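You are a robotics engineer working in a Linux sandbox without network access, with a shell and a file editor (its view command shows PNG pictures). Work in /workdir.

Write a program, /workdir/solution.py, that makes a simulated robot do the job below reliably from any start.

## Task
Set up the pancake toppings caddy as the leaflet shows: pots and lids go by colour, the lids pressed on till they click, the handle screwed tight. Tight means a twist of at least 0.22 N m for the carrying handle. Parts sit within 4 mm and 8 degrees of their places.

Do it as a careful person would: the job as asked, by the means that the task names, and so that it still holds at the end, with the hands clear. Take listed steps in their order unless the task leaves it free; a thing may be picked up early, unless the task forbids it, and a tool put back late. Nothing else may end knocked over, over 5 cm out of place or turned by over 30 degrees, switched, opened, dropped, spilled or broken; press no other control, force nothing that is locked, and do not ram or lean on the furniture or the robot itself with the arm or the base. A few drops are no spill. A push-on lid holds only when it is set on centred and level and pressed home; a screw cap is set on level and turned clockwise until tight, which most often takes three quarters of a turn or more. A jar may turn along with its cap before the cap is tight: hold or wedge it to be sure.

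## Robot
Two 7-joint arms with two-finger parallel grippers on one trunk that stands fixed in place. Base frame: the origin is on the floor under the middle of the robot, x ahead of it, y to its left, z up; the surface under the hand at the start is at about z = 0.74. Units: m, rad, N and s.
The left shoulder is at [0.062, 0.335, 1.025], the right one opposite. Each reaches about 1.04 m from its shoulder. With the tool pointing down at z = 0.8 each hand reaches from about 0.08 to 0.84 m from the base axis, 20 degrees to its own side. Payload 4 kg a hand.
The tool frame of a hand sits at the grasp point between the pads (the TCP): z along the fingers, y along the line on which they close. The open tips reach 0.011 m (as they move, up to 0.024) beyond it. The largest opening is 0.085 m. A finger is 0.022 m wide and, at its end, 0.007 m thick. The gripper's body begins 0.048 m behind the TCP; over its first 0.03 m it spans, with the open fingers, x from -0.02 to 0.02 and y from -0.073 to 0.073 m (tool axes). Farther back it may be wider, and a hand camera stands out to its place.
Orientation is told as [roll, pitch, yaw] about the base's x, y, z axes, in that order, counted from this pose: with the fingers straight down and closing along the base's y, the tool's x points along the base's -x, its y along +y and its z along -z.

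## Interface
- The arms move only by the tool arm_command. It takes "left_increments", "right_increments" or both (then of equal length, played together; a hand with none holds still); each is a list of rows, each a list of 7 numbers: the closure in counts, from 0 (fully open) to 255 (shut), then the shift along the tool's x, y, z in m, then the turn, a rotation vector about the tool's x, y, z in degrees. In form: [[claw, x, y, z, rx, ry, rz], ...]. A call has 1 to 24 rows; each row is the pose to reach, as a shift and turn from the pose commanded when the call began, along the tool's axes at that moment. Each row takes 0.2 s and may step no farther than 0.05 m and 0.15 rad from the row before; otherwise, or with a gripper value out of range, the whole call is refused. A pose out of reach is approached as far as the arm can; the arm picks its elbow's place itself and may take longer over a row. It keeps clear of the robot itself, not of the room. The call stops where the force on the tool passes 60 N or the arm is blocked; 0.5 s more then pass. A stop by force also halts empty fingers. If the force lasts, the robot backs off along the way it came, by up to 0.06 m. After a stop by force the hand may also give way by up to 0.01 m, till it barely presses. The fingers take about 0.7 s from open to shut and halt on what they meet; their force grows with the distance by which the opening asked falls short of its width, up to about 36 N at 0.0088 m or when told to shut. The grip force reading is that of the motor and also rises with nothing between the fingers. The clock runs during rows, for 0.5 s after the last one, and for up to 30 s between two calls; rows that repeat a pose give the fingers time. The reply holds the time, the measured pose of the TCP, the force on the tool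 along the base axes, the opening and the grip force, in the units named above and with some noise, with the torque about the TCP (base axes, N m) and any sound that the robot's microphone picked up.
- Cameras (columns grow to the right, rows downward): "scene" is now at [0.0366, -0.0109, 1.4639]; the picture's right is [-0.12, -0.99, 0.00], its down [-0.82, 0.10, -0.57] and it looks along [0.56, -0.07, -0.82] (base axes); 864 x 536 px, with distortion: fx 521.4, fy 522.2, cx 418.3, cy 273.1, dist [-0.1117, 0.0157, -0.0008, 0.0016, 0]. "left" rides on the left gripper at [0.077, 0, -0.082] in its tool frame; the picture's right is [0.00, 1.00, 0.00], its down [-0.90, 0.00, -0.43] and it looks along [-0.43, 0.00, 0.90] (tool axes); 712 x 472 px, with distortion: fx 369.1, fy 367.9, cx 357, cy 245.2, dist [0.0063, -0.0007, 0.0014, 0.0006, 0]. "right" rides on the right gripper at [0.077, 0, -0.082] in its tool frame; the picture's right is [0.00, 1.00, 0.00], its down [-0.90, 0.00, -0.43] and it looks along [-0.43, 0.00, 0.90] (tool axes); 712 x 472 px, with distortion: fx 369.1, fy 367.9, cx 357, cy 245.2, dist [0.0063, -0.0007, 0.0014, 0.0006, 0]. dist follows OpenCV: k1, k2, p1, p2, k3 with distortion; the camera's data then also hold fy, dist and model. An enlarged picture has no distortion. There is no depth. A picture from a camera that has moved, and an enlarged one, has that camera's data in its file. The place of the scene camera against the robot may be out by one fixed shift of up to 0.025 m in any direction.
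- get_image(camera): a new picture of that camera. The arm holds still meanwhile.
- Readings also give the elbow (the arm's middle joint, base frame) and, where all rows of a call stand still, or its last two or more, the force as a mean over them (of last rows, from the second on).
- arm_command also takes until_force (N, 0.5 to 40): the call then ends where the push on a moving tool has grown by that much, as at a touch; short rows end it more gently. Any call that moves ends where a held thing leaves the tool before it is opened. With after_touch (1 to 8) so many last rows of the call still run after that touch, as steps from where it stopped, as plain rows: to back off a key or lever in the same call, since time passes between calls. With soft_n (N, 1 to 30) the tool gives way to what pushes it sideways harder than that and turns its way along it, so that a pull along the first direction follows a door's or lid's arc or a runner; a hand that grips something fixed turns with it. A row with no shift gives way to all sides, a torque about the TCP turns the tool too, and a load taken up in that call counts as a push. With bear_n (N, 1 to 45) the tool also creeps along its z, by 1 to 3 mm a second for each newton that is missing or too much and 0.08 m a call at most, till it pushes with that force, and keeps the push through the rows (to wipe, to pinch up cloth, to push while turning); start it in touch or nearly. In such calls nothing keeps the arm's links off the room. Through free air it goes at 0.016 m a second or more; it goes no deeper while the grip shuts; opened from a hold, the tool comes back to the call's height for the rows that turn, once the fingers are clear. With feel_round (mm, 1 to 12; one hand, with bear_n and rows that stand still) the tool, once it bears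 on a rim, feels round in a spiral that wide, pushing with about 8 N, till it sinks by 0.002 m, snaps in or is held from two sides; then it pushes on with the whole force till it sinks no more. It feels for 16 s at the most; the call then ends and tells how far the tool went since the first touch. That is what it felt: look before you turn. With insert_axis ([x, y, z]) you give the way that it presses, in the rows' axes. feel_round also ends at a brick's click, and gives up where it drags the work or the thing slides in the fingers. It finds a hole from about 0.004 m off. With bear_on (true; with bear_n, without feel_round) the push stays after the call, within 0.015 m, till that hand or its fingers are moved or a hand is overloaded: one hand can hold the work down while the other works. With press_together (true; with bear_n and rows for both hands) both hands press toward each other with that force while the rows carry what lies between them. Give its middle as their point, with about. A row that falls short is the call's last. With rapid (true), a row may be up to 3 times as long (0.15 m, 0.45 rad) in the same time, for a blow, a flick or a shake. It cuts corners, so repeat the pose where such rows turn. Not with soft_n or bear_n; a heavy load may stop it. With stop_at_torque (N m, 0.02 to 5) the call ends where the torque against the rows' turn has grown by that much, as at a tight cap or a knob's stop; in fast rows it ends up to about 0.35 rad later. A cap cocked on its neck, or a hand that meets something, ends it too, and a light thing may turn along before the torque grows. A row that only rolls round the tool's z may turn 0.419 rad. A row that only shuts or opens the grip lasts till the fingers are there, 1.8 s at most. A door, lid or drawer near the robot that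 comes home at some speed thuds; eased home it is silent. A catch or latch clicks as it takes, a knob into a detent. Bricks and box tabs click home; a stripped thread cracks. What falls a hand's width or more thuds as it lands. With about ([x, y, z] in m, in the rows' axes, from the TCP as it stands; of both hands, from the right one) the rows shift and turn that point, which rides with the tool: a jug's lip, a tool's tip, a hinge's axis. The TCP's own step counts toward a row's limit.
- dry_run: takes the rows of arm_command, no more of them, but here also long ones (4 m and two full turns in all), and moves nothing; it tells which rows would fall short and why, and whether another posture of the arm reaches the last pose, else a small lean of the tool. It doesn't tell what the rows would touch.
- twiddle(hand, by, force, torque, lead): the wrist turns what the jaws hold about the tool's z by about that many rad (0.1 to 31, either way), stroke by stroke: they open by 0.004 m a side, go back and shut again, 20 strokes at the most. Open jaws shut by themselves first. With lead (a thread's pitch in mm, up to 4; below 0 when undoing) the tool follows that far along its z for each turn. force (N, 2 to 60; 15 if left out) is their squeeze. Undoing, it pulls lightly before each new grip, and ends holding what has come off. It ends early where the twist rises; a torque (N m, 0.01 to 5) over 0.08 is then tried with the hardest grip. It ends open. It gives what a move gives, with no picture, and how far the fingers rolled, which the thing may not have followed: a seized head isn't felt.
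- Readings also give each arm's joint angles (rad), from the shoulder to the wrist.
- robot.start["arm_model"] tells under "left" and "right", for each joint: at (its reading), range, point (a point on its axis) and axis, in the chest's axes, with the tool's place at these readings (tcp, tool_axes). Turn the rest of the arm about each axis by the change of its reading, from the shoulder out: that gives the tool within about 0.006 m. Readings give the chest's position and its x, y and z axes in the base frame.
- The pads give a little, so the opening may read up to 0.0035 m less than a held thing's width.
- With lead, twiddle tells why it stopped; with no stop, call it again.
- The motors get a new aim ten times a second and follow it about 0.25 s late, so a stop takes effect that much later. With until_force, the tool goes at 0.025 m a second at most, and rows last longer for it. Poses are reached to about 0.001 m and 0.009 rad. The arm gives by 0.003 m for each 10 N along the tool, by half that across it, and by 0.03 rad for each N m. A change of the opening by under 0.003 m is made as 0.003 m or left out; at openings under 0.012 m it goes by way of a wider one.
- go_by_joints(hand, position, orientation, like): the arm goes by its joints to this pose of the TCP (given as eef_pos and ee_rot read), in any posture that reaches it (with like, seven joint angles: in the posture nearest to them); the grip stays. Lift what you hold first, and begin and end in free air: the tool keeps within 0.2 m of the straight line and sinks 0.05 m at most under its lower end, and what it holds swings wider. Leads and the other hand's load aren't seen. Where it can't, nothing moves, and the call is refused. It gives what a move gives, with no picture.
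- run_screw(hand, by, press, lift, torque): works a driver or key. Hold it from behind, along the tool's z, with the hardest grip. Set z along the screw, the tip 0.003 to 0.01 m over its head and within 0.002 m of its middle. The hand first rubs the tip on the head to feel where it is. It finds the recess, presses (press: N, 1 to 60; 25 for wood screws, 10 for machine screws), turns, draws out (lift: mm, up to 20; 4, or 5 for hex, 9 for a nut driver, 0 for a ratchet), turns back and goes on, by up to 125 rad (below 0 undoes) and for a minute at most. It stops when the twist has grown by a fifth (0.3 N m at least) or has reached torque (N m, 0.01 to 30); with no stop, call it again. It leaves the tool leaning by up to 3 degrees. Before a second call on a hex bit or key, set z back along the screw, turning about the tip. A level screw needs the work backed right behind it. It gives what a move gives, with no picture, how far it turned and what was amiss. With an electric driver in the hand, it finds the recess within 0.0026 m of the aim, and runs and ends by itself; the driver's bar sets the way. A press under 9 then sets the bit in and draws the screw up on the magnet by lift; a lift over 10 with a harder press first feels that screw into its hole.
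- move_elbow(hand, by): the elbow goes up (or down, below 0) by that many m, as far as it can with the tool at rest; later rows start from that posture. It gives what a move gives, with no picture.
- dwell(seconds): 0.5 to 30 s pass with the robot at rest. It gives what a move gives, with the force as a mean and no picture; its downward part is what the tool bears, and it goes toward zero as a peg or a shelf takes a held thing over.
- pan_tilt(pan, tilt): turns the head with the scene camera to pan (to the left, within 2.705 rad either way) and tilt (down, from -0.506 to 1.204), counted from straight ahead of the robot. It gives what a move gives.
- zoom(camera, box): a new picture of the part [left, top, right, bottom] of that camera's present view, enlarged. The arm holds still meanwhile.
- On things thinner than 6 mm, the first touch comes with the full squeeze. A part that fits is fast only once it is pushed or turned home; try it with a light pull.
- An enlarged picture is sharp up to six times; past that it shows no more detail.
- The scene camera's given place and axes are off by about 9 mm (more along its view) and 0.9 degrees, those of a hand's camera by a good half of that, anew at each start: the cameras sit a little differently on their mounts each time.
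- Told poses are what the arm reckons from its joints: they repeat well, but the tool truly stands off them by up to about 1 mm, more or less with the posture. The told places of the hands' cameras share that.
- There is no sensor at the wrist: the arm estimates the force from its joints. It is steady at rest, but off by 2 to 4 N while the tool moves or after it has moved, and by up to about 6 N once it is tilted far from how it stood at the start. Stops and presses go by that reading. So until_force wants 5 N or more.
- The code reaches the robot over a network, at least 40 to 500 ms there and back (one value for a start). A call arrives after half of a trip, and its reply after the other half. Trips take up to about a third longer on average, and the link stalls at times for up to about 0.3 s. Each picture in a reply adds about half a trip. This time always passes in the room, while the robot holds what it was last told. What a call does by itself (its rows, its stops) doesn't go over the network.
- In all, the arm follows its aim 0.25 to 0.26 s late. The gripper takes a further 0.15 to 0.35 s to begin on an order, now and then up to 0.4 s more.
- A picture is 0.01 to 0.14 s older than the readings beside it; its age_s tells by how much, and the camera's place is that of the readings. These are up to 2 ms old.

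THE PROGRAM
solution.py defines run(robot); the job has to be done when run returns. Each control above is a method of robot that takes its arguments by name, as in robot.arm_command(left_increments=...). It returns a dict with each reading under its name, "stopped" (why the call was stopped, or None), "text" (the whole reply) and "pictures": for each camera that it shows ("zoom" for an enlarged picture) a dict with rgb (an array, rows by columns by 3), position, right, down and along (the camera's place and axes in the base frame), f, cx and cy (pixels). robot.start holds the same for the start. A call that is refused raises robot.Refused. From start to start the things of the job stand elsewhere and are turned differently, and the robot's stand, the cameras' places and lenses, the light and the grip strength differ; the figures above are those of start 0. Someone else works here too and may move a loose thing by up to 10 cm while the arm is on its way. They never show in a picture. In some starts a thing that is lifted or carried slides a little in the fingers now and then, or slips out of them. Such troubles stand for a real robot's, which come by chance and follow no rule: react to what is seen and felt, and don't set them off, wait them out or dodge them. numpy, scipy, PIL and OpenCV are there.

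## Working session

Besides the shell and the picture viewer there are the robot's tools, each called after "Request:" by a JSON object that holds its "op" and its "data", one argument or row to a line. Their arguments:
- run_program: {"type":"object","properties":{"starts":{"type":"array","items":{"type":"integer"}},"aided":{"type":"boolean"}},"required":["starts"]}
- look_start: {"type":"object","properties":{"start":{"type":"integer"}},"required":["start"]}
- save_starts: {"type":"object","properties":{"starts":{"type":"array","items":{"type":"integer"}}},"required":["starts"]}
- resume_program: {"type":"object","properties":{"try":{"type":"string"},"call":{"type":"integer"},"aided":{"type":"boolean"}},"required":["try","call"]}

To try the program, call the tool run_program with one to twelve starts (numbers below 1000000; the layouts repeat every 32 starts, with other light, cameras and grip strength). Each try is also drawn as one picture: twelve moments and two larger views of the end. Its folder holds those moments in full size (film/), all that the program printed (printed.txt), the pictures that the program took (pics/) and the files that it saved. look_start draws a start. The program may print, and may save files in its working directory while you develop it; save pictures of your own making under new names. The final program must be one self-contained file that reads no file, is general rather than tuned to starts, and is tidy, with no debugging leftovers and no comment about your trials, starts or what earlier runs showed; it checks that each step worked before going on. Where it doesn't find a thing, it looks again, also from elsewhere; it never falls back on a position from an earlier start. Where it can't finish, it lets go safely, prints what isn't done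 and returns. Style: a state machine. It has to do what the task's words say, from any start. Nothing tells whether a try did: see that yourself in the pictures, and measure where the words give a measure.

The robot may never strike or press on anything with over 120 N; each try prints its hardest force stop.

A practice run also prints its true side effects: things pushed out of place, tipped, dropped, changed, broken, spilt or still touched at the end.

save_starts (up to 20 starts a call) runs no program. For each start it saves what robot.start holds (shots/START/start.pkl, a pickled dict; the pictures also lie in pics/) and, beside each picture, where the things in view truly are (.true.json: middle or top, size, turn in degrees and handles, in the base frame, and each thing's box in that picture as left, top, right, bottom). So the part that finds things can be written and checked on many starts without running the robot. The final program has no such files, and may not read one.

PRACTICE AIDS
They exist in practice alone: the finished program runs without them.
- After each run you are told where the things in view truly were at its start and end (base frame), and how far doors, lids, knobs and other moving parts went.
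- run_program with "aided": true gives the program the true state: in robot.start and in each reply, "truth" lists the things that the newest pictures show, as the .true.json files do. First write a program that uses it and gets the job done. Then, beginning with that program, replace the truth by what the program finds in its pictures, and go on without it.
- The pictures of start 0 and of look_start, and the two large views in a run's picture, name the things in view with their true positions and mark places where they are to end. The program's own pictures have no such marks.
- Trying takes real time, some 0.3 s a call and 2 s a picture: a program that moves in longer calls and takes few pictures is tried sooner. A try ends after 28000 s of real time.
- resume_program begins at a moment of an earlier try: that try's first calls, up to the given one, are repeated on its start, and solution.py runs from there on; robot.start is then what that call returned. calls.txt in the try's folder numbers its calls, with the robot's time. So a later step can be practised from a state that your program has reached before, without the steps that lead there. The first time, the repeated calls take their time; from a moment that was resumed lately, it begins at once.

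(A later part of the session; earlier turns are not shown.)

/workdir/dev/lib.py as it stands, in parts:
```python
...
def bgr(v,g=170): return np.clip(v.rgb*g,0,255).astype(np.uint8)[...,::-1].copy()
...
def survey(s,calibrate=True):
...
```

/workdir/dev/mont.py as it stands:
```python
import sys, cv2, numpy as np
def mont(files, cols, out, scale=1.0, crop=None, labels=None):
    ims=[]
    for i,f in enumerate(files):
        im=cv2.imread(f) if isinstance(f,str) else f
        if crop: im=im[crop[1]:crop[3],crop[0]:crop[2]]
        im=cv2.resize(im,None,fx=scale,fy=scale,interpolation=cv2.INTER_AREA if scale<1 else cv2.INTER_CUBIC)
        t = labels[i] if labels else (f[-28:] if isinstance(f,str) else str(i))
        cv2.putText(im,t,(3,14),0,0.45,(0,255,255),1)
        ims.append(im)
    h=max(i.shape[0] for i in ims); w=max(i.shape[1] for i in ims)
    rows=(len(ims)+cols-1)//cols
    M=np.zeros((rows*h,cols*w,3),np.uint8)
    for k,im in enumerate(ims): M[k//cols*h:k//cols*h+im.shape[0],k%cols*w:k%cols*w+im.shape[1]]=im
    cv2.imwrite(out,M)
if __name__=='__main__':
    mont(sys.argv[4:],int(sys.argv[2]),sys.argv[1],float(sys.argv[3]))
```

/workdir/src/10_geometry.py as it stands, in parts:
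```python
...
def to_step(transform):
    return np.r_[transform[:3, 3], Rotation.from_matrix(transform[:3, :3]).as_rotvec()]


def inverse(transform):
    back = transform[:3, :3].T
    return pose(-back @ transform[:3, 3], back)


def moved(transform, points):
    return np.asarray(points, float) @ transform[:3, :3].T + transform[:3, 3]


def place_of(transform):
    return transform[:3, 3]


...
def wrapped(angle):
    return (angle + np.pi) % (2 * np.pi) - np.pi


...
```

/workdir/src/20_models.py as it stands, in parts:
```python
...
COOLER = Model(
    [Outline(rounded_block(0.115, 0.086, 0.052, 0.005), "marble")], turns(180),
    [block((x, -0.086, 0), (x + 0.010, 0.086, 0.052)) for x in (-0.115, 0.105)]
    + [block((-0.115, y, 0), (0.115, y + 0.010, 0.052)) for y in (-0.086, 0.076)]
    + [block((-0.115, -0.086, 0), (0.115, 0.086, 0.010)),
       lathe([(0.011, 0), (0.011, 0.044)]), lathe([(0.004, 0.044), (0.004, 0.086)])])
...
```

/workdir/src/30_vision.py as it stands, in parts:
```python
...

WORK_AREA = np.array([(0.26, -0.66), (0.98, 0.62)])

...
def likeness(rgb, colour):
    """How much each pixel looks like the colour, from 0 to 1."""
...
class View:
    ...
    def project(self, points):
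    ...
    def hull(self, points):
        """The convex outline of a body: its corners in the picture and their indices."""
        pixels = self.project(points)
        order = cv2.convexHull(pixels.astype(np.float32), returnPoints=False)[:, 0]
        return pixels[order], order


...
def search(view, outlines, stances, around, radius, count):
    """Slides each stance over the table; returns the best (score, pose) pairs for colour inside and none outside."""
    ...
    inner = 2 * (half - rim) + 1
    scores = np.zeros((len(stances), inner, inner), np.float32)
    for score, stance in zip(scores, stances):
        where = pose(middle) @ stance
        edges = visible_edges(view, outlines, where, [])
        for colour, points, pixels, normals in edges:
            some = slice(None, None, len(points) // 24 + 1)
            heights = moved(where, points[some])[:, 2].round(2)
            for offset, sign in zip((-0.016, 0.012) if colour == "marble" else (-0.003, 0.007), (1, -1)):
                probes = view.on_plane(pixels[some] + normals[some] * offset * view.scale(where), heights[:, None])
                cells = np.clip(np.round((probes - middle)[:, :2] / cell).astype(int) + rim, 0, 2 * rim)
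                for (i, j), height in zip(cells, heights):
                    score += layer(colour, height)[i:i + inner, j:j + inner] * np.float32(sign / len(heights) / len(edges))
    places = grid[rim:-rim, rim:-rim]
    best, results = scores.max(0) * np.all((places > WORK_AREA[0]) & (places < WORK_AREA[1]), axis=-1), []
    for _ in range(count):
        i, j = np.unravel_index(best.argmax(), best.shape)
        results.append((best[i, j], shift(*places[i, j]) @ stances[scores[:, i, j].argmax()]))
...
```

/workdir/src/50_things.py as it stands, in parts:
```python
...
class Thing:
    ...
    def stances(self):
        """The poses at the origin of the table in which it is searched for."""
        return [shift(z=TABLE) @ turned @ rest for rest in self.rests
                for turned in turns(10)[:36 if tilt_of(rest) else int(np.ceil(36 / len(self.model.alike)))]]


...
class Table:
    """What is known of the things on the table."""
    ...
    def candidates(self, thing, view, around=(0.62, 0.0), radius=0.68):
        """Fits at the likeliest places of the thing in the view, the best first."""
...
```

```bash
cd /workdir && cat src/50_things.py src/60_planning.py
```

```text
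# --------------------------------------------------------------------------------------
# The things on the table: where they are, how they are held and where they belong.
# --------------------------------------------------------------------------------------

# `tool` is the tool's pose on the part; `slack` is how much wider the fingers open to get there.
# Only a `final` grip may put the part in its seat.
Grip = namedtuple("Grip", "tool width slack cost final")

DECK_HEIGHT = 0.0445
POT_HEIGHT = 0.031
FLOOR_HEIGHT = 0.014
HANDLE_LYING = shift(-0.032, 0, 0.0111) @ turn("y", np.radians(82.5))


def grips_from_above(width, floor, pitches, yaws=(0,), offsets=(0,), slacks=(0.012,), final_pitch=30):
    """Grips whose finger tips end at the height `floor`, at `offsets` along the pads from the part's middle."""
    grips = []
    for pitch, yaw, offset, slack in itertools.product(pitches, yaws, offsets, slacks):
        lean = np.radians(pitch)
        tips = tool_pose((offset, 0, floor + FINGER_HALF_WIDTH * abs(np.sin(lean))), 0, lean)
        tool = turn("z", np.radians(yaw)) @ tips @ shift(z=-finger_reach(width))
        grips.append(Grip(tool, width, slack, 100 * (0.012 - slack), abs(pitch) <= final_pitch))
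    return grips


def handle_grips():
    """Along its axis for screwing; aslant on the head, or across the barrel, for when it lies."""
    def aslant(height, width, pitch, cost):
        tool = tool_pose((0, 0, height), 0, np.radians(pitch)) @ shift(z=0.007 - finger_reach(width))
        return Grip(tool, width, 0.012, cost, False)

    return (grips_from_above(0.036, 0.046, [0])
            + [aslant(0.0545, 0.036, side * pitch, 0) for pitch in (30, 42, 55, 68, 82, 100, 118) for side in (1, -1)]
            + [aslant(0.006, 0.022, side * pitch, 1) for pitch in (82, 100, 118) for side in (1, -1)])


class Place(namedtuple("Place", "holder seat")):
    """A pose on the holder, or in the base frame if there is none."""

    @property
    def where(self):
        return self.holder.where @ self.seat if self.holder else self.seat


class Thing:
    """`rests` are its ways of lying on the table; `enough` is the support at which it counts as seen."""

    def __init__(self, name, model, rests=(np.eye(4),), enough=0.6):
        self.name, self.model, self.rests, self.enough = name, model, rests, enough
        self.place = None

    @property
    def where(self):
        return self.place.where if self.place else None

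    @property
    def holder(self):
        return self.place.holder if self.place else None

    def stances(self):
        """The poses at the origin of the table in which it is searched for."""
        return [shift(z=TABLE) @ turned @ rest for rest in self.rests
                for turned in turns(10)[:36 if tilt_of(rest) else int(np.ceil(36 / len(self.model.alike)))]]


class Part(Thing):
    """A thing to be put into one of its `seats` on the cooler.

    It is free when `entry` above the seat, and has gone in when it stops less than `play` above it.
    """

    def __init__(self, name, model, grips, seats, entry, play, **looks):
        super().__init__(name, model, **looks)
        self.grips, self.seats, self.entry, self.play = grips, seats, entry, play
        self.done = False


def caddy_parts():
    """The parts in the leaflet's order."""
    leans = (0, 12, -12, 24, -24, 36, -36)
    bays = [shift(x, 0, FLOOR_HEIGHT) for x in (0.05, -0.05)]
    pack_grips = grips_from_above(0.054, 0.004, (0, 15, -15, 30, -30, 45, -45), [90], (0.033, -0.033), (0.012, 0.006))
    deck_grips = grips_from_above(0.028, 0.0155, leans[:5], range(0, 360, 30))
    spoon_grips = grips_from_above(0.011, 0.061, leans[:3], (0, 180), slacks=(0.018,))
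    parts = [Part("ice pack", ICE_PACK, pack_grips, bays, 0.022, 0.0028) for _ in bays]
    parts.append(Part("deck", DECK, deck_grips, [shift(z=DECK_HEIGHT) @ way for way in turns(180)], 0.052, 0.0035))
    parts.append(Part("handle", HANDLE, handle_grips(), [shift(z=DECK_HEIGHT + 0.029)], 0.024, 0.0075,
                      rests=(np.eye(4), HANDLE_LYING)))
    parts += [Part(f"{colour} pot", POTS[colour], grips_from_above(0.052, 0.033, leans),
                   [shift(*HOLES[colour], POT_HEIGHT)], 0.052, 0.008, enough=0.55) for colour in CORNERS]
    parts += [Part(f"{colour} lid", LIDS[colour], grips_from_above(0.019, 0.0115, leans, final_pitch=12),
                   [shift(*HOLES[colour], POT_HEIGHT + 0.045)], 0.022, 0.010) for colour in CORNERS]
    sockets = [shift(*socket, FLOOR_HEIGHT) for socket in SOCKETS.values()]
    return parts + [Part("spoon", SPOON, spoon_grips, sockets, 0.068, 0.015, enough=0.45) for _ in sockets]


class Table:
    """What is known of the things on the table."""

    def __init__(self):
        self.leaflet = Thing("leaflet", LEAFLET)
        self.cooler = Thing("cooler", COOLER, enough=0.4)
        self.rack = Thing("spoon rack", RACK)
        self.parts = caddy_parts()
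        self.things = [self.leaflet, self.cooler, self.rack] + self.parts
        self.deck = self.parts[2]
        for spoon, hole in zip(self.parts[-4:], RACK_HOLES):
            spoon.place = Place(self.rack, hole)

    def known(self):
        return [thing for thing in self.things if thing.place and (thing.holder or thing).place]

    def solids(self, *leave_out):
        return [solid for thing in self.known() if thing not in leave_out for solid in thing.model.at(thing.where)]

    def marker(self, thing):
        """The thing to look at to learn where this one is."""
        thing = thing.holder or thing
        return self.deck if thing is self.cooler and self.deck.done else thing

    def put(self, thing, where):
        """Notes a measured pose; what the thing is fixed to goes along."""
        if thing.holder:
            thing, where = thing.holder, where @ inverse(thing.place.seat)
        thing.place = Place(None, where)

    def vacant(self, part, holder, seats):
        taken = [other.place.seat for other in self.parts
                 if other is not part and other.model is part.model and other.holder is holder]
        return [Place(holder, seat) for seat in seats if all(apart(seat, other) > 0.01 for other in taken)]

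    def free_spots(self, part):
        """Points of bare table for setting the part down, the roomiest first."""
        solids = self.solids(part)
        grid = [np.array([x, y, TABLE]) for x in np.arange(0.36, 0.66, 0.03) for y in np.arange(-0.36, 0.37, 0.04)]
        enough = part.model.radius + 0.06

        def room(spot):
            return min(solid.distance(np.array([spot + (0, 0, 0.007)]), enough) for solid in solids)

        spots = []
        for gap, spot in sorted(((room(spot), spot) for spot in grid),
                                key=lambda item: 0.08 * length(item[1][:2] - (0.48, 0)) - item[0]):
            if gap > part.model.radius + 0.015 and all(length(spot - other) > 0.15 for other in spots):
                spots.append(spot)
        return spots[:4]

    def fit(self, thing, views, where, spread):
        """Fits the thing, at rest within about `spread` of the pose, to the views."""
        askew = tilt_of(where) > 0.5
        freedom = (spread, spread, 0.003 if askew else 0.001, 0.1 * askew, 0.1 * askew, spread / thing.model.radius)
        screens = self.solids(thing)
        return Fit(thing.model, where, freedom).refine([view.behind(screens) for view in views], spread)

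    def confirm(self, thing, views, spread=0.008):
        """Measures the thing anew if it still is about where it was."""
        fit = self.fit(thing, views, thing.where, spread)
        seen = fit.support >= thing.enough and fit.matched >= 15
        if seen:
            self.put(thing, fit.where)
        return seen

    def candidates(self, thing, view, around=(0.62, 0.0), radius=0.68):
        """Fits at the likeliest places of the thing in the view, the best first."""
        rivals = [solid for other in self.known() if other is not thing
                  and thing.model.colour in [outline.colour for outline in other.model.outlines]
                  for solid in other.model.at(other.where)]
        stances = thing.stances()
        if thing.holder:
            stances = [stance @ thing.place.seat for stance in stances]
        guesses = search(view.behind(rivals), thing.model.outlines, stances, np.array(around), radius, 4)
        fits = [(score, self.fit(thing, [view], guess, 0.012)) for score, guess in guesses
                if score > max(0.12, 0.55 * guesses[0][0])]
        return [fit for score, fit in sorted(fits, key=lambda item: -item[0] - 2 * item[1].support)]

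    def seek(self, thing, view, around, radius):
        """Searches the view near a point; returns whether the thing was found."""
        fits = self.candidates(thing, view, around[:2], radius)
        found = bool(fits) and fits[0].support >= thing.enough and fits[0].matched >= 20
        if found:
            self.put(thing, fits[0].where)
        return found


class Head:
    """The scene camera."""

    def __init__(self, link):
        self.link = link
        self.camera = Camera(link.robot.start["pictures"]["scene"])
        self.wide = None

    def look(self):
        self.wide = View(self.link.call("get_image", camera="scene")["pictures"]["scene"], self.camera)
        return self.wide

    def zoom(self, point, times=4):
        half = self.wide.size / times / 2
        middle = np.clip(self.wide.project(point), half, self.wide.size - half)
        box = [int(edge) for edge in (*(middle - half), *(middle + half))]
        return View(self.link.call("zoom", camera="scene", box=box)["pictures"]["zoom"], self.camera)


def calibrate(camera, views, table, things, doubt, freedom):
    """Finds the camera's mount from things that may show `doubt` metres off; returns how well it all agrees.

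    With the `freedom` of a few centimetres the things' places are found along with it, from the views' parallax.
    """
    fits = []
    for thing in things:
        fit = Fit(thing.model, thing.where, np.array([1, 1, 0.02, 0, 0, 5]) * freedom)
        for view in views:
            if view.shows(view.project(place_of(thing.where)), 10):
                found = table.candidates(thing, view, place_of(thing.where)[:2], doubt)[:1]
                if found and found[0].support > 0.7 and found[0].matched > 20:
                    where = min((found[0].where @ way for way in thing.model.alike),
                                key=lambda where: length(where - thing.where))
                    fit.traces.append((view, trace(view.behind(table.solids(thing)), fit.outlines,
                                                   where @ inverse(fit.offset), 0.002)))
        if fit.traces:
            fits.append((thing, fit))
    adjust([fit for _, fit in fits], doubt, camera, np.array([0.01] * 3 + [0.015] * 3))
    errors = [np.abs(misses(view, edges, fit.frame))[edges.found] for _, fit in fits for view, edges in fit.traces]
    for thing, fit in fits:
        table.put(thing, fit.where)
    return sum(np.median(error) < 0.8 for error in errors), len(errors)


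# --------------------------------------------------------------------------------------
# Planning: which hand takes a part how, where it sets it down, and by which way it goes.
# --------------------------------------------------------------------------------------

ROOM = 0.012
REGRIP_COST = 4.0
TRAVEL_FLOOR = TABLE + 0.065

# The part is gripped as it lies at `start` (None if it is held already) and set down at the place `goal`.
Plan = namedtuple("Plan", "cost arm grip start goal")


def easiest_hold(arm, grip, places, rise, solids):
    """The place where the grip, and a straight rise from it, come easiest: (cost, place)."""
    skin = hand_model(round((grip.width + grip.slack) * 1000)).skin
    tools = [place.where @ grip.tool for place in places]
    strains = [max(arm.strain(tool), arm.strain(shift(z=rise) @ tool)) for tool in tools]
    best = (np.inf, None)
    for index in np.argsort(strains):
        if strains[index] >= best[0]:
            break
        room = ROOM
        for height in (0, 0.015, 0.035, 0.06, 0.09):
            if room > 0.001:
                room = clearance(moved(arm.in_reach(shift(z=height) @ tools[index]), skin), solids, room)
        cost = strains[index] + 3 * (1 - room / ROOM) ** 2
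        if room > 0.001 and cost < best[0]:
            best = (cost, places[index])
    return best


def holds(part, place, options, solids):
    """For each (arm, grip) the cost of having the part at the place, or turned alike, and that turned place."""
    places = [place._replace(seat=place.seat @ way) for way in part.model.alike]
    rise = part.entry if place.holder else 0.025
    return [easiest_hold(arm, grip, places, rise, solids) for arm, grip in options]


def resting_places(table, part):
    """Where the part may be set down to take it with another grip or the other hand."""
    if part.model is SPOON:
        return table.vacant(part, table.rack, RACK_HOLES) + table.vacant(part, table.cooler, part.seats)
    return [Place(None, level(spot, yaw) @ rest) for spot in table.free_spots(part) for rest in part.rests
            for yaw in ([0] if part.model.round and not tilt_of(rest) else np.radians([0, 120, 240]))]


def plan_transfer(table, arms, part, seats, held=None):
    """The first move on the cheapest way into one of the seats; `held` is the (arm, grip) that has the part now."""
    options = [(arm, grip) for arm in arms for grip in part.grips] + ([held] if held else [])
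    solids = table.solids(part)
    if held:
        start = [(np.inf, None)] * (len(options) - 1) + [(0.0, None)]
    else:
        start = holds(part, part.place, options, solids)

    def cheapest(origin, targets):
        plans = [Plan(pick + put + grip.cost + to_go, arm, grip, taken and taken.where, goal)
                 for target, to_go in targets
                 for (arm, grip), (pick, taken), (put, goal) in zip(options, origin, target) if grip.final or to_go]
        return min(plans, key=lambda plan: plan.cost, default=Plan(np.inf, *[None] * 4))

    targets = finals = [(holds(part, seat, options, solids), 0) for seat in seats]
    if cheapest(start, finals).cost > REGRIP_COST + 2:
        rests = [holds(part, place, options, solids) for place in resting_places(table, part)]
        for _ in range(2):
            targets = finals + [(rest, REGRIP_COST + cheapest(rest, targets).cost) for rest in rests]
    plan = cheapest(start, targets)
    if plan.cost == np.inf:
        raise Trouble(f"no grip gets the {part.name} to its place")
    return plan


def sweeps(arm, start, goal):
    """A way across from pose to pose, in fine steps, turning so that the last joint stays within its range."""
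    (first_yaw, first_lean), (last_yaw, last_lean) = yaw_and_lean(start), yaw_and_lean(goal)
    ways = []
    for swing in wrapped(last_yaw - first_yaw) + np.array([0, 2 * np.pi, -2 * np.pi]):
        count = 2 + int(max(apart(start, goal) / 0.03, (abs(swing) + length(last_lean - first_lean)) / 0.13))
        way = [arm.in_reach(level(place_of(start) * (1 - share) + place_of(goal) * share, first_yaw + swing * share)
                            @ from_step(np.r_[0, 0, 0, first_lean * (1 - share) + last_lean * share])
                            @ pose(rotation=FINGERS_DOWN)) for share in np.linspace(0, 1, count)]
        postures = np.array([arm.posture(tool) for tool in way])
        twists = np.unwrap(np.r_[arm.reading("joint angles")[6], postures[:, 2]])
        if abs(twists[-1]) < np.pi and postures[:, 1].max() < BEND_RANGE[1] + 0.05:
            ways.append(way)
    return ways


def route(arm, goal, body, solids, margin=0.015):
    """Up, across and down to the goal: the lowest way on which the body (tool frame) stays clear."""
    start = arm.tool

    def room(tool):
        return clearance(moved(tool, body), solids, margin)

    def raised(tool, height):
        return arm.in_reach(shift(z=max(height - tool[2, 3], 0)) @ tool)

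    def shaft(tool, height):
        return [raised(tool, z) for z in np.arange(height, tool[2, 3] + 0.005, -0.03)]

    needed = [min(room(tool) - 0.002, margin / 3) for tool in (start, goal)]
    for height in np.arange(min(start[2, 3], goal[2, 3]), 1.16, 0.025):
        up, down = shaft(start, height)[::-1], shaft(goal, height)
        for way in sweeps(arm, raised(start, height), raised(goal, height)):
            afield = [tool for tool in way if min(apart(tool, start), apart(tool, goal)) > 0.05]
            if (all(moved(tool, body)[:, 2].min() > TRAVEL_FLOOR for tool in afield)
                    and all(room(tool) >= margin for tool in afield)
                    and all(room(tool) >= min(needed) for tool in way)
                    and all(room(tool) >= needed[0] for tool in up)
                    and all(room(tool) >= needed[1] for tool in down)):
                return up[:-1] + way + down[1:] + [goal]
    raise Trouble(f"no clear way for the {arm.name} hand")


def viewpoints(arm, point, distance, solids, margin, pitches=(0.15, 0.35, -0.15, -0.4, -0.7)):
    """Tool poses that look at the point from all round, the easiest first."""
    tools = [aimed(point, yaw, pitch, distance) for yaw in np.radians(np.arange(0, 360, 20)) for pitch in pitches]
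    tools = sorted((tool for tool in tools if arm.strain(tool) < np.inf), key=arm.strain)
    return (tool for tool in tools if clearance(moved(tool, arm.hand.skin), solids, margin) >= margin)
```

```bash
cd /workdir && cat dev/lib.py dev/t14.py dev/build.sh dev/exp3.py; cat shots/0/pics/000_scene.true.json | head -80
```

```text
import pickle,glob,json,sys,os
sys.path.insert(0,'/workdir/dev')
from mont import mont
for _f in sorted(glob.glob('/workdir/src/*.py')): exec(compile(open(_f).read(),_f,'exec'))
from scipy.optimize import least_squares
np.set_printoptions(precision=4,suppress=True,linewidth=200)
def yaw_of(w): return bearing(w[:2,0])
def pic(r): return list(r['pictures'].values())[0]
def bgr(v,g=170): return np.clip(v.rgb*g,0,255).astype(np.uint8)[...,::-1].copy()
def draw(v,items,reach=0.002,k=2,crop=None,g=170):
    im=cv2.resize(bgr(v,g),None,fx=k,fy=k,interpolation=cv2.INTER_CUBIC); allp=[]
    for outlines,where in items:
        t=trace(v,outlines,where,reach); pp=v.project(moved(where,t.points)); allp+=list(pp)
        for a,b,f in zip(pp,t.pixels,t.found):
            if f: cv2.circle(im,tuple(((b+0.5)*k*16-8).astype(int)),16,(0,255,0),-1,cv2.LINE_AA,4)
            cv2.circle(im,tuple(((a+0.5)*k*16-8).astype(int)),12,(255,0,255) if f else (0,0,255),-1,cv2.LINE_AA,4)
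    if crop and allp:
        lo=np.maximum(np.min(allp,0)-crop,0)*k; hi=(np.max(allp,0)+crop)*k; im=im[int(lo[1]):int(hi[1]),int(lo[0]):int(hi[0])]
    return im
def paramfit(make,x0,views,reaches=(0.004,0.002,0.001,0.001)):
    """make(x)->(outlines,where); coordinate fit by distance of found pixels to hulls"""
    x=np.array(x0,float)
    for reach in reaches:
        ol,w=make(x); obs=[]
        for v in views:
            for i,o in enumerate(ol):
                if o.colour is None: continue
                sub=[p if j==i else p._replace(colour=None) for j,p in enumerate(ol)]
                t=trace(v,sub,w,reach); obs.append((v,i,t.pixels[t.found]))
        def res(x):
            ol,w=make(x); out=[]
            for v,i,px in obs:
                if len(px)==0: continue
                c,_=v.hull(moved(w,ol[i].points)); n,_=outward_normals(c)
                out.append((px@n.T-np.sum(c*n,1)).max(1)*apart(v.frame,w)/v.focal[0]*1000)
            return np.concatenate(out+[(x-np.array(x0))*30])
        s=least_squares(res,x,loss='cauchy',f_scale=reach*300,x_scale=0.001,diff_step=None,jac='3-point' if 0 else (lambda x: np.array([(res(x+e)-res(x-e))/2e-4 for e in np.eye(len(x))*1e-4]).T),max_nfev=8); x=s.x
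    print('n',len(s.fun),'mad mm',np.median(np.abs(s.fun)))
    return x
def toolpose(r,h): return pose(r[h+'_eef_pos'],Rotation.from_euler('xyz',r[h+'_ee_rot']).as_matrix()@FINGERS_DOWN)
def rectify(v,where,lo,hi,z,res=0.00025,axes=(0,1,2),grid=0.01,g=170):
    xs=np.arange(lo[0],hi[0],res); ys=np.arange(hi[1],lo[1],-res); X,Y=np.meshgrid(xs,ys)
    P=np.zeros(X.shape+(3,)); P[...,axes[0]]=X; P[...,axes[1]]=Y; P[...,axes[2]]=z
    px=v.project(moved(where,P)).astype(np.float32)
    im=np.clip(cv2.remap(v.rgb,px[...,0],px[...,1],cv2.INTER_CUBIC)*g,0,255).astype(np.uint8)[...,::-1].copy()
    if grid:
        o=im.copy()
        for x in np.arange(np.ceil(lo[0]/grid),hi[0]/grid)*grid:
            u=int(round((x-lo[0])/res)); cv2.line(o,(u,0),(u,len(ys)),(255,255,0),1); cv2.putText(im,f'{x*1000:.0f}',(u+1,len(ys)-3),0,0.35,(0,0,255),1)
        for y in np.arange(np.ceil(lo[1]/grid),hi[1]/grid)*grid:
            u=int(round((hi[1]-y)/res)); cv2.line(o,(0,u),(len(xs),u),(255,255,0),1); cv2.putText(im,f'{y*1000:.0f}',(0,u-1),0,0.35,(0,0,255),1)
        im=cv2.addWeighted(im,0.7,o,0.3,0)
    return im
NAMES={'red':'cranberry','green':'chives','yellow':'apple sauce','blue':'sour cream'}
def truth_of(lst):
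    truth={}
    for t in lst: truth.setdefault(t['name'],[]).append(level(t['centre'][:2]+[t['foot_top_z'][0]],np.radians(t['yaw'])))
    return truth
def survey(s,calibrate=True):
    d=f'/workdir/runs/00{5 if 1<=s<=8 else 6}_start{s}'
    r=pickle.load(open(d+'/scene.pkl','rb')); p=pic(r); cam=Camera(p); v=View(p,cam); T=truth_of(r['truth'])
    zp=json.load(open(d+'/pics/006_zoom.json')); zp['rgb']=cv2.imread(d+'/pics/006_zoom.png')[...,::-1]; z=View(zp,cam)
    if calibrate:
        th=[(LIDS[c],T[c+' pot lid'][0]) for c in NAMES if c+' pot lid' in T]+[(DECK,T['caddy deck'][0])]+[(ICE_PACK,w) for w in T['ice pack']]
        fits=[]
        for m,w in th:
            g=Fit(m,w,np.array([.03,.03,.001,0,0,.03*(not m.round)])).refine([v],.035)
            if g.support>0.5: f=Fit(m,w,np.zeros(6)); f.traces=g.traces; fits.append(f)
        adjust(fits,0.04,cam,np.array([.02]*3+[.02]*3))
    return v,z,T
class FakeRobot:
    class Refused(Exception): pass
    def __init__(s,n): s.start=pickle.load(open(f'/workdir/shots/{n}/start.pkl','rb'))
def truth_table(s):
    """Table filled from truth (handle, leaflet from the pictures)"""
    v,z,T=survey(s); t=Table()
    t.put(t.cooler,T['marble cooler'][0]); t.put(t.deck,T['caddy deck'][0])
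    sp=T['topping spoon']; r=sp[0].copy(); r[:3,3]=np.mean([place_of(w) for w in sp],0); r[2,3]=TABLE; t.put(t.rack,r)
    for p,w in zip(t.parts[:2],T['ice pack']): t.put(p,w)
    for p in t.parts:
        c=p.name.split()[0]
        if p.name.endswith('pot'): t.put(p,T[NAMES[c]+' pot'][0])
        if p.name.endswith('lid'): t.put(p,T[c+' pot lid'][0])
    t.put(t.leaflet,t.candidates(t.leaflet,v)[0].where)
    print('handle found',t.seek(t.parts[3],z,np.array([.75,.25]),.25),end=' ')
    return t,v,z,T
exec(open('/workdir/dev/lib.py').read())
import time
for s in map(int,sys.argv[1:]):
    v,z,T=survey(s); t=Table(); out=[]; t0=time.time()
    sp=T['topping spoon']
    tr={'cooler':T['marble cooler'],'deck':T['caddy deck'],'ice pack':T['ice pack'],'spoon rack':[pose(np.mean([place_of(w) for w in sp],0))]}
    for c,n in NAMES.items(): tr[c+' pot']=T[n+' pot']; tr[c+' lid']=T[c+' pot lid']
    order=[t.leaflet,t.deck,t.rack,t.cooler]+t.parts[:2]+t.parts[8:12]+t.parts[3:8]
    for th in order:
        fits=t.candidates(th,v); f=fits[0]; t.put(th,f.where)
        e=min(np.hypot(*(f.where-w)[:2,3]) for w in tr[th.name])*1000 if th.name in tr else -1
        out.append('%s %.2f/%d%s'%(th.name[0]+th.name[-3:],f.support,e,'!!' if e>8 else ''))
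    print(s,'%.0fs'%(time.time()-t0),' '.join(out))
    cv2.imwrite(f'/tmp/s{s}.png',draw(v,[(th.model.outlines,th.where) for th in t.known()],0.003,k=2))
#!/bin/bash
# build.sh [extra files...]  -> solution.py
cd /workdir; cat src/*.py "$@" > solution.py; python3 -c "import ast;ast.parse(open('/workdir/solution.py').read())"
import pickle,re
np.set_printoptions(precision=4,suppress=True,linewidth=200)
LYING=shift(-0.032,0,0.0111)@turn('y',np.radians(82.5))
def run(robot):
    S=pickle.load(open('/workdir/shots/6/start.pkl','rb')) if 0 else None
    robot.start.setdefault('arm_model',{h:{'point':[0,[0.062,y,0]]} for h,y in(('left',.335),('right',-.335))})
    L=Link(robot); D=[]
    robot.start['pictures']={h:L.call('get_image',camera=h)['pictures'][h] for h in('left','right')}
    A={h:Arm(L,h) for h in('left','right')}; l,r=A['left'],A['right']
    l.camera.mount_error=from_step(np.array([-0.0035,-0.0012,0.0001,-0.0066,0.0022,-0.0062])); r.camera.mount_error=from_step(np.array([-0.003,-0.0004,0.0023,0.0021,0.0059,0.0014]))
    l.camera.white=np.float32(WL); r.camera.white=np.float32(WR)
    truth={}
    def look(a,tag=''):
        rp=L.call('get_image',camera=a.name); p=rp['pictures'][a.name]; D.append(dict(tag=tag,pic=p,tool=a.tool,gap=a.gap,hand=a.name,mount=a.camera.mount_error,truth=rp.get('truth')))
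        pickle.dump(D,open('data.pkl','wb'))
        return View(p,a.camera,a.bodies()[:6])
    def go(a,T,**k):
        s=a.follow([T] if isinstance(T,np.ndarray) else T,**k)
        if s: print('  STOP',s[:90])
        return s
    def rep(a,tag): print(tag,'t',L.readings['clock'],a.reading('eef_pos'),'F',a.reading('ft_force'),'gap',a.gap,a.reading('grip_force'),'q7',a.reading('joint angles')[6],re.findall(r'.*(?:sound|heard|micro).*',a.heard)); a.heard=''
    def aim(X,yaw,pitch,dist):
        T=tool_pose((0,0,0),np.radians(yaw),np.radians(pitch)); T[:3,3]=np.array(X)-moved(T,HAND_CAMERA+dist*np.array([-0.35,0,0.937])); return T
    def measure(a,m,w,tag,free=(.01,.01,.001,0,0,.1)):
        f=Fit(m.outlines,w,np.array(free)*(1,1,1,1,1,m.period>0)).refine([look(a,tag)],(.008,.004,.002,.001)); print(tag,(to_step(inverse(w)@f.where)*1000).round(1),'sup %.2f'%f.support,f.matched); return f.where
    def pick(a,m,w,grip,width,tag,slack=0.012,lift=0.09,free=(.01,.01,.001,0,0,.1),squeeze=0.009):
        T=w@grip; a.opening=min(0.085,width+slack)
        go(a,[shift(z=max(0,0.96-a.tool[2,3]))@a.tool,shift(z=0.9-T[2,3])@T@shift(z=-0.05),T@shift(z=-0.06)]); w=measure(a,m,w,tag,free); T=w@grip
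        go(a,T@shift(z=-0.02)); go(a,T,step=0.01,until_force=8); a.settle(T)
        a.set_opening(max(0,width-squeeze)); rep(a,'  gripped')
        w=measure(a,m,w,tag+' gripped',free); H=inverse(a.tool)@w
        go(a,shift(z=lift)@a.tool,step=0.02); measure(a,m,a.tool@H,tag+' lifted',(.003,.003,.003,.05,.05,.05))
        return H
    def place(a,m,H,seat,entry,width,tag,release=True,force=6,beyond=0.006):
        T=seat@inverse(H); go(a,[shift(z=max(entry+0.02,a.tool[2,3]-T[2,3]))@T,shift(z=entry)@T],step=0.03); a.settle(shift(z=entry)@T)
        measure(a,m,a.tool@H,tag+' hover',(.003,.003,.003,.05,.05,.05))
        go(a,shift(z=-beyond)@T,step=0.003,until_force=force); rep(a,'  down'); print('  seat err',(to_step(inverse(seat)@a.tool@H)*1000).round(1))
        if release:
            a.set_opening(width+0.009); go(a,a.tool@shift(z=-0.07),step=0.02); return measure(a,m,seat,tag+' placed',(.003,.003,.003,0,0,.05))
    def alltruth():
        rp=L.call('get_image',camera='scene'); t={}
        for x in rp['truth']: t.setdefault(x['name'],[]).append(level(x['centre'][:2]+[x['foot_top_z'][0]],np.radians(x['yaw'])))
        return t
    l.opening=0.052
    l.set_opening(0.02)
    for k in range(2):
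        T0=l.tool; rp=L.call('arm_command',**l.rows([T0@turn('z',0.02*i) for i in range(1,25)]),stop_at_torque=0.25); print('torque',rp['left_wrist_torque'],rp['stopped'],to_step(inverse(T0)@l.tool))
        if k==0: go(l,T0); print(l.reading('wrist_torque'))
    go(l,T0); l.set_opening(0.05)
    rp=L.call('twiddle',hand='left',by=3,force=20,torque=0.3,lead=1.25); print(rp['text'][rp['text'].index('fingers rolled'):],rp['stopped'],[k for k in rp if 'left' not in k and 'right' not in k])
    l.opening=0.05; go(l,[shift(z=0.1)@l.tool,tool_pose((0.33,0.5,1.1),1.0)]); truth=alltruth()
    K=truth['caddy deck'][0]
    go(r,aim(place_of(K),-90,10,0.27)); K=measure(r,DECK,K,'deck')
    for c,n in (('red','cranberry'),('blue','sour cream')):
        w=level(place_of(truth[n+' pot'][0])); seat=level(moved(K,(*HOLES[c],0.031-0.0445)))
        H=pick(r,POTS[c],w,tool_pose((0,0,0.037+finger_reach(0.052)),-np.pi/2),0.052,'pot',lift=0.13)
        d=place_of(seat)-place_of(K); yaw=np.arctan2(d[1],d[0])+np.pi; yaw=wrapped(yaw+np.pi/2,np.pi)-np.pi/2
        seat=seat@turn('z',yaw+np.pi/2)
        P=place(r,POTS[c],H,seat,0.04,0.052,'pot')
        w=level(place_of(truth[c+' pot lid'][0]))
        H=pick(r,LIDS[c],w,tool_pose((0,0,0.0115+finger_reach(0.019)),-np.pi/2),0.019,'lid',lift=0.15)
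        seat=level(place_of(P)+(0,0,0.045),yaw+np.pi/2)
        place(r,LIDS[c],H,seat,0.02,0.019,'lid',release=False)
        for i in range(8):
            go(r,shift(z=-0.002)@r.tool) if 0 else None
            T=seat@inverse(H); rp=L.call('arm_command',**r.rows([shift(z=-0.002*(i+1))@r.tool])); rep(r,'press'); t=rp['text']; print('   ',t[t.index('head pan'):].split('\n')[1:])
            if r.reading('ft_force')[2]>40 or 'click' in t: break
        go(r,shift(z=0.003)@r.tool); r.set_opening(0.03); go(r,shift(z=0.07)@r.tool); measure(r,LIDS[c],seat,'lid placed',(.003,.003,.005,.05,.05,0))
    go(r,[shift(z=0.08)@r.tool,tool_pose((0.33,-0.5,1.1),-1.5)])
    go(l,aim(place_of(K),90,10,0.27)); K=measure(l,DECK,K,'deck')
    for k,sock in ((3,0),(2,3)):
        w=truth['topping spoon'][k]
        H=pick(l,SPOON,w,tool_pose((0,0,0.064+finger_reach(0.011)),np.pi),0.011,'spoon',slack=0.02,lift=0.11,free=(.01,.01,.0005,0,0,0))
        seat=K@shift(*SOCKETS[sock],0.014-0.0445)
        yaw,_=yaw_and_lean(seat@inverse(H)); print('yaw',np.degrees(yaw))
        place(l,SPOON,H,seat,0.065,0.015,'spoon',beyond=0.002)
        L.call('zoom',camera='scene',box=[380,170,500,260])
WL=[184.0, 162.0, 133.0]
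WR=[202.0, 180.0, 146.0]
{"time_s": 0.0, "things": [{"name": "marble cooler", "centre": [0.544, -0.046, 0.783], "size": [0.23, 0.172, 0.086], "yaw": 0.0, "tilt": 0, "foot_top_z": [0.74, 0.826], "box": [341, 193, 460, 329]}, {"name": "ice pack", "centre": [0.734, 0.028, 0.748], "size": [0.054, 0.13, 0.017], "yaw": -2.0, "tilt": 0, "foot_top_z": [0.74, 0.757], "box": [313, 170, 384, 199]}, {"name": "ice pack", "centre": [0.741, -0.14, 0.748], "size": [0.054, 0.13, 0.017], "yaw": -2.0, "tilt": 0, "foot_top_z": [0.74, 0.757], "box": [401, 161, 473, 190]}, {"name": "sour cream pot", "centre": [0.73, -0.348, 0.766], "size": [0.052, 0.052, 0.052], "yaw": -145.0, "tilt": 0, "foot_top_z": [0.74, 0.792], "box": [530, 145, 563, 184]}, {"name": "apple sauce pot", "centre": [0.524, -0.201, 0.766], "size": [0.052, 0.052, 0.052], "yaw": -114.0, "tilt": 0, "foot_top_z": [0.74, 0.792], "box": [476, 236, 511, 280]}, {"name": "chives pot", "centre": [0.625, -0.26, 0.766], "size": [0.052, 0.052, 0.052], "yaw": -74.0, "tilt": 0, "foot_top_z": [0.74, 0.792], "box": [497, 189, 531, 229]}, {"name": "cranberry pot", "centre": [0.631, -0.348, 0.766], "size": [0.052, 0.052, 0.052], "yaw": 116.0, "tilt": 0, "foot_top_z": [0.74, 0.792], "box": [543, 183, 578, 223]}, {"name": "caddy deck", "centre": [0.466, 0.157, 0.754], "size": [0.23, 0.172, 0.029], "yaw": 178.0, "tilt": 0, "foot_top_z": [0.74, 0.769], "box": [208, 252, 330, 390]}, {"name": "topping spoon", "centre": [0.739, 0.376, 0.809], "size": [0.024, 0.011, 0.122], "yaw": -94.0, "tilt": 0, "foot_top_z": [0.748, 0.87], "box": [133, 150, 164, 194]}, {"name": "topping spoon", "centre": [0.736, 0.326, 0.809], "size": [0.024, 0.011, 0.122], "yaw": -94.0, "tilt": 0, "foot_top_z": [0.748, 0.87], "box": [161, 149, 191, 193]}, {"name": "topping spoon",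 "centre": [0.733, 0.276, 0.809], "size": [0.024, 0.011, 0.122], "yaw": -94.0, "tilt": 0, "foot_top_z": [0.748, 0.87], "box": [190, 147, 217, 191]}, {"name": "topping spoon", "centre": [0.73, 0.226, 0.809], "size": [0.024, 0.011, 0.122], "yaw": -94.0, "tilt": 0, "foot_top_z": [0.748, 0.87], "box": [219, 146, 236, 185]}, {"name": "blue pot lid", "centre": [0.723, -0.444, 0.752], "size": [0.06, 0.06, 0.024], "yaw": -70.0, "tilt": 0, "foot_top_z": [0.74, 0.764], "box": [577, 160, 608, 184]}, {"name": "yellow pot lid", "centre": [0.339, -0.32, 0.752], "size": [0.06, 0.06, 0.024], "yaw": 121.0, "tilt": 0, "foot_top_z": [0.74, 0.764], "box": [571, 340, 612, 378]}, {"name": "green pot lid", "centre": [0.552, -0.468, 0.752], "size": [0.06, 0.06, 0.024], "yaw": 172.0, "tilt": 0, "foot_top_z": [0.74, 0.764], "box": [617, 225, 651, 255]}, {"name": "red pot lid", "centre": [0.505, -0.291, 0.752], "size": [0.06, 0.06, 0.024], "yaw": 77.0, "tilt": 0, "foot_top_z": [0.74, 0.764], "box": [528, 254, 563, 286]}]}
```

View /workdir/start0/pics/000_scene.png

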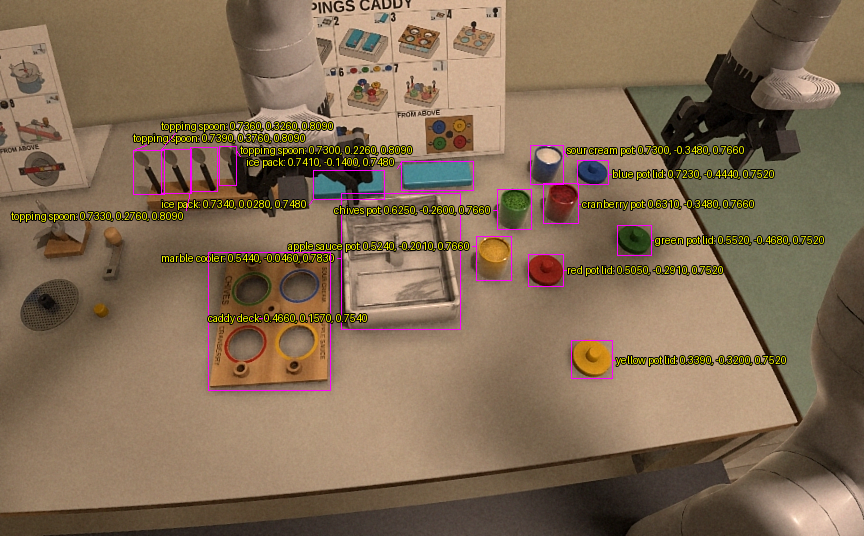

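```bash
cd /workdir && cat > dev/t15.py <<'EOF'
exec(open('/workdir/dev/lib.py').read())
ims=[]
for s in map(int,sys.argv[1:]):
    v,z,T=survey(s); w=T['marble cooler'][0]
    c=v.project(place_of(w)).astype(int)
    sl=np.s_[max(c[1]-110,0):c[1]+90,c[0]-100:c[0]+100]
    a=cv2.resize(bgr(v)[sl],(400,400),interpolation=cv2.INTER_CUBIC)
    b=cv2.resize((likeness(v.rgb,'marble')*255).astype(np.uint8)[sl],(400,400))
    h=(v.hull(moved(w,COOLER.outlines[0].points))[0]-(c[0]-100,max(c[1]-110,0)))*2
    b=cv2.cvtColor(b,cv2.COLOR_GRAY2BGR); cv2.polylines(b,[h.astype(np.int32)],True,(0,0,255))
    ims.append(np.vstack([a,b]))
cv2.imwrite('/tmp/a.png',np.hstack(ims))
EOF
python3 dev/t15.py 10 11 2 5
```

```text
(no output)
```

View /tmp/a.png

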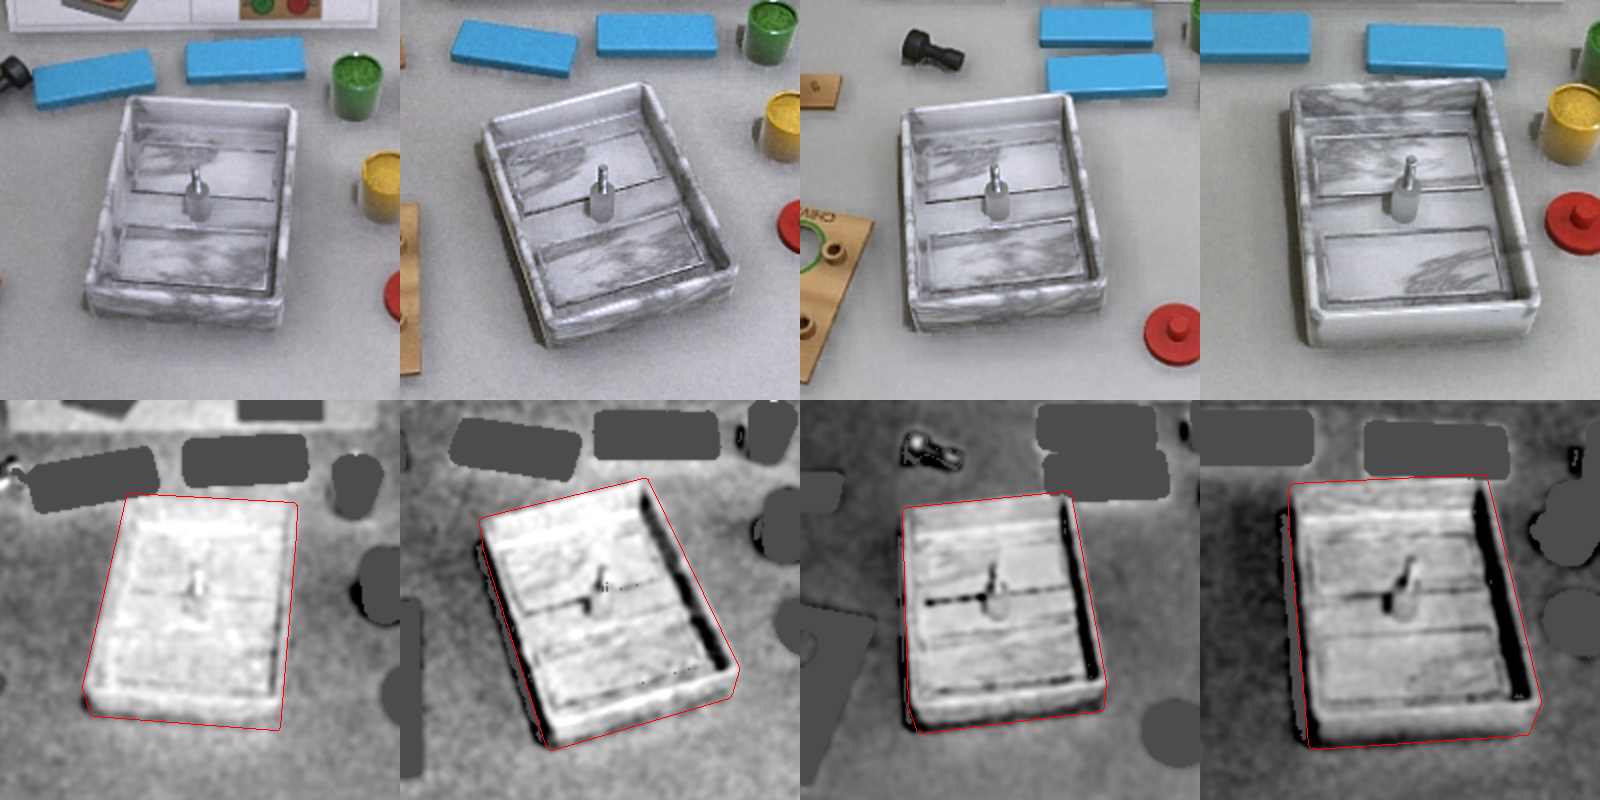

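```bash
cd /workdir && python3 - <<'EOF'
import re
p='src/30_vision.py'; s=open(p).read()
s=s.replace('''            for offset, sign in zip((-0.016, 0.012) if colour == "marble" else (-0.003, 0.007), (1, -1)):
''','''            for offset, sign in PROBES.get(colour, {-0.003: 1, 0.007: -1}).items():
''')
s=s.replace('''WORK_AREA =''','''# Where a colour is probed, as distances outward from its outline, and with what weight.
PROBES = {"marble": {-0.045: 0.5, -0.028: 0.5, -0.005: 1, 0.006: -1, 0.016: -1}}

WORK_AREA =''')
open(p,'w').write(s)
EOF
cat > dev/t16.py <<'EOF'
exec(open('/workdir/dev/lib.py').read())
for s in map(int,sys.argv[1:]):
    v,z,T=survey(s); w=T['marble cooler'][0]; t=Table()
    for th in (t.leaflet,t.deck,t.rack): t.put(th,t.candidates(th,v)[0].where)
    g=search(v,COOLER.outlines,t.cooler.stances(),np.array([.62,0]),.68,3)
    def e(x):
        d=to_step(inverse(w)@x); return '(%4.0f %4.0f %4.0f)'%(d[0]*1000,d[1]*1000,np.degrees(wrapped(2*d[5])/2))
    out=['%.2f%s'%(a,e(b)) for a,b in g[:2]]
    for sp in (.008,.015):
        f=t.fit(t.cooler,[v],g[0][1],sp); out.append('| %.2f%s'%(f.support,e(f.where)))
    f=t.fit(t.cooler,[v],w,.004); out.append('| true %.2f%s'%(f.support,e(f.where)))
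    print(s,*out)
EOF
python3 dev/t16.py 0 1 2 3 4 5 6 7 & python3 dev/t16.py 8 9 10 11 12 13 14 15 > /tmp/b.txt; wait; cat /tmp/b.txt
```

```text
0 0.57(  19   -2    0) 0.51(  22   25    0) | 0.73(  16    1   -0) | 0.71(  27    1   -0) | true 0.62(  -1    1   -0)
1 0.60(  -1  -17    1) 0.48(  29  -19    1) | 0.41(   1  -20    3) | 0.42(   1  -20    3) | true 0.68(  -1    1    0)
2 0.55( -21  -22    2) 0.49( -15    4    2) | 0.41( -27  -16    0) | 0.41( -27  -16    0) | true 0.69(   0   -1    0)
3 0.81(   4   21    2) 0.67( -23   19    2) | 0.54(  -0   17   -0) | 0.67(  -0   32    0) | true 0.41(  -0   -1    0)
4 0.69(  -6  -19    1) 0.64(  22  -19    1) | 0.66(  -1  -21    0) | 0.66(  -1  -21    0) | true 0.67(  -1    0    0)
5 0.51(  19   21   -4) 0.42(  17   -9    6) | 0.36(  16   22   -1) | 0.35(  10   21    0) | true 0.57(  -2    0   -0)
6 0.57(  20   -2    1) 0.57(  21   25    1) | 0.62(  27    0    0) | 0.62(  27    0    0) | true 0.51(  -0    0   -0)
7 0.53(  10   -8    4) 0.41( -27  -10    4) | 0.31(   9   -6    4) | 0.50(  17   -9    0) | true 0.72(  -2   -0    0)
8 0.48( -24    5   -4) 0.43( -17  -29    6) | 0.68( -29    0   -0) | 0.68( -29    0   -0) | true 0.56(   0    0   -0)
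9 0.59(   5   22   -4) 0.49( -22   16   -4) | 0.27(   3   23   -5) | 0.57(   1   10   -0) | true 0.44(   1   -1    0)
10 0.56( -18    7   -5) 0.48(-303 -135  -75) | 0.36( -19    3   -4) | 0.56(  -9    0    1) | true 0.58(   1    0    0)
11 0.58(-352   50   82) 0.52( -19    5    2) | 0.17(-351   55   83) | 0.21(-352   55   83) | true 0.69(   2   -1    0)
12 0.63(   7   -6    0) 0.56( -28   -7    0) | 0.48(   9   -7    0) | 0.48(  10   -7    0) | true 0.66(  -2    0    0)
13 0.59( -19  -11   -2) 0.43(  12   32   88) | 0.54( -17  -16   -0) | 0.54( -17  -16   -0) | true 0.49(   1    1    0)
14 0.71(  23  -20    0) 0.63(  -4  -17    0) | 0.27(  19  -18   -1) | 0.50(  20  -30   -0) | true 0.64(  -1    2   -0)
15 0.64(  -1  -10    0) 0.59(  26  -22    0) | 0.64(  -0  -10   -0) | 0.64(  -0  -10   -0) | true 0.56(  -1    1    0)
```

```bash
cd /workdir && cat > dev/t17.py <<'EOF'
exec(open('/workdir/dev/lib.py').read())
ims=[]
D=pickle.load(open('runs/009_start6/data.pkl','rb'))
for i,d in enumerate(D): print(i,d['tag'],d['hand'],place_of(d['tool']))
EOF
python3 dev/t17.py; python3 -c "
import pickle
for r in ('007_start0','008_start2'):
    D=pickle.load(open(f'/workdir/runs/{r}/data.pkl','rb')); print(r,type(D),len(D)); print([ (list(d.keys()) if isinstance(d,dict) else type(d)) for d in D[:1]] if isinstance(D,list) else list(D)[:40])
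"; sed -n 1,40p dev/t12.py
```

```text
0 cal left [0.4786 0.2932 0.8363]
1 cal left [0.4342 0.2494 0.852 ]
2 cal left [0.4869 0.2502 0.8644]
3 cal left [0.5391 0.206  0.908 ]
4 cal left [0.4524 0.1922 0.867 ]
5 cal left [0.5045 0.2534 0.8814]
6 cal right [ 0.5432 -0.3132  0.8964]
7 cal right [ 0.4959 -0.2706  0.8926]
8 cal right [ 0.5535 -0.2763  0.9034]
9 cal right [ 0.6019 -0.2273  0.9283]
10 cal right [ 0.5158 -0.2117  0.8862]
11 cal right [ 0.568  -0.2723  0.9021]
12 cooler right [ 0.5529 -0.0471  0.911 ]
13 pack left [0.7241 0.1291 0.8329]
14 pack gripped left [0.7259 0.1286 0.7636]
15 pack lifted left [0.725  0.129  0.8634]
16 pack hover left [0.5966 0.0062 0.7962]
17 pack placed left [0.5959 0.0071 0.8582]
18 pack right [ 0.7256 -0.1219  0.9529]
19 pack gripped right [ 0.7334 -0.1118  0.7653]
20 pack lifted right [ 0.7328 -0.1118  0.8647]
21 pack hover right [ 0.5076 -0.0756  0.796 ]
22 pack placed right [ 0.508  -0.0749  0.8595]
23 cooler left [ 0.5513 -0.0224  0.9126]
24 deck left [0.4875 0.2511 0.85  ]
25 deck gripped left [0.4869 0.2498 0.7786]
26 deck lifted left [0.4865 0.2501 0.8891]
27 deck hover left [ 0.5528 -0.033   0.872 ]
28 deck placed left [ 0.5528 -0.0335  0.901 ]
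007_start0 <class 'list'> 40
[['stopped', 'text', 'taken', 'pictures', 'tag', 'cam', 'hand']]
008_start2 <class 'list'> 32
[['stopped', 'text', 'taken', 'truth', 'pictures', 'tag', 'cam', 'hand']]
exec(open('/workdir/dev/lib.py').read())
for s in range(16):
    v,z,T=survey(s,False); print(s,[int(np.degrees(yaw_of(w)).round()) for w in T['topping spoon']],end='; ')
S=pickle.load(open('shots/6/start.pkl','rb'))
D=pickle.load(open('runs/011_start6/data.pkl','rb'))
ims=[]
def view(d):
    cam=Camera(S['pictures'][d['hand']]); cam.mount_error=d['mount']
    return View(d['pic'],cam,[moved(d['tool'],b) for b in hand_model(round(d['gap']*1000))[0]][:6])
print()
for d in D:
    if d['tag'].startswith('spoon'):
        v=view(d); T=truth_of(d['truth'])
        w=min(T['topping spoon'],key=lambda w:np.hypot(*(w-d['tool'])[:2,3]))
        im=draw(v,[(SPOON.outlines,w)],0.003,k=3)[300:1416,850:1300]; ims.append(im)
mont(ims,10,'/tmp/m1.png',0.5)
mont([i[250:750] for i in ims],5,'/tmp/m1.png',0.95)
for d in D:
    if d['tag'] in('pot','pot gripped','lid','lid gripped'):
        v=view(d); T=truth_of(d['truth']); 
        n,w=min([(n,w[0]) for n,w in T.items() if n.endswith(d['tag'][:3])],key=lambda p:np.hypot(*(p[1]-d['tool'])[:2,3]))
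        c=[c for c in NAMES if c in n or NAMES[c] in n][0]; m=(POTS if d['tag'][0]=='p' else LIDS)[c]
        f=Fit(m.outlines,level(place_of(w)),np.array([.01,.01,.01,0,0,0])).refine([v],(.006,.003,.002,.001)); print(d['tag'],c,(f.where-w)[:3,3]*1000,f.support)
```

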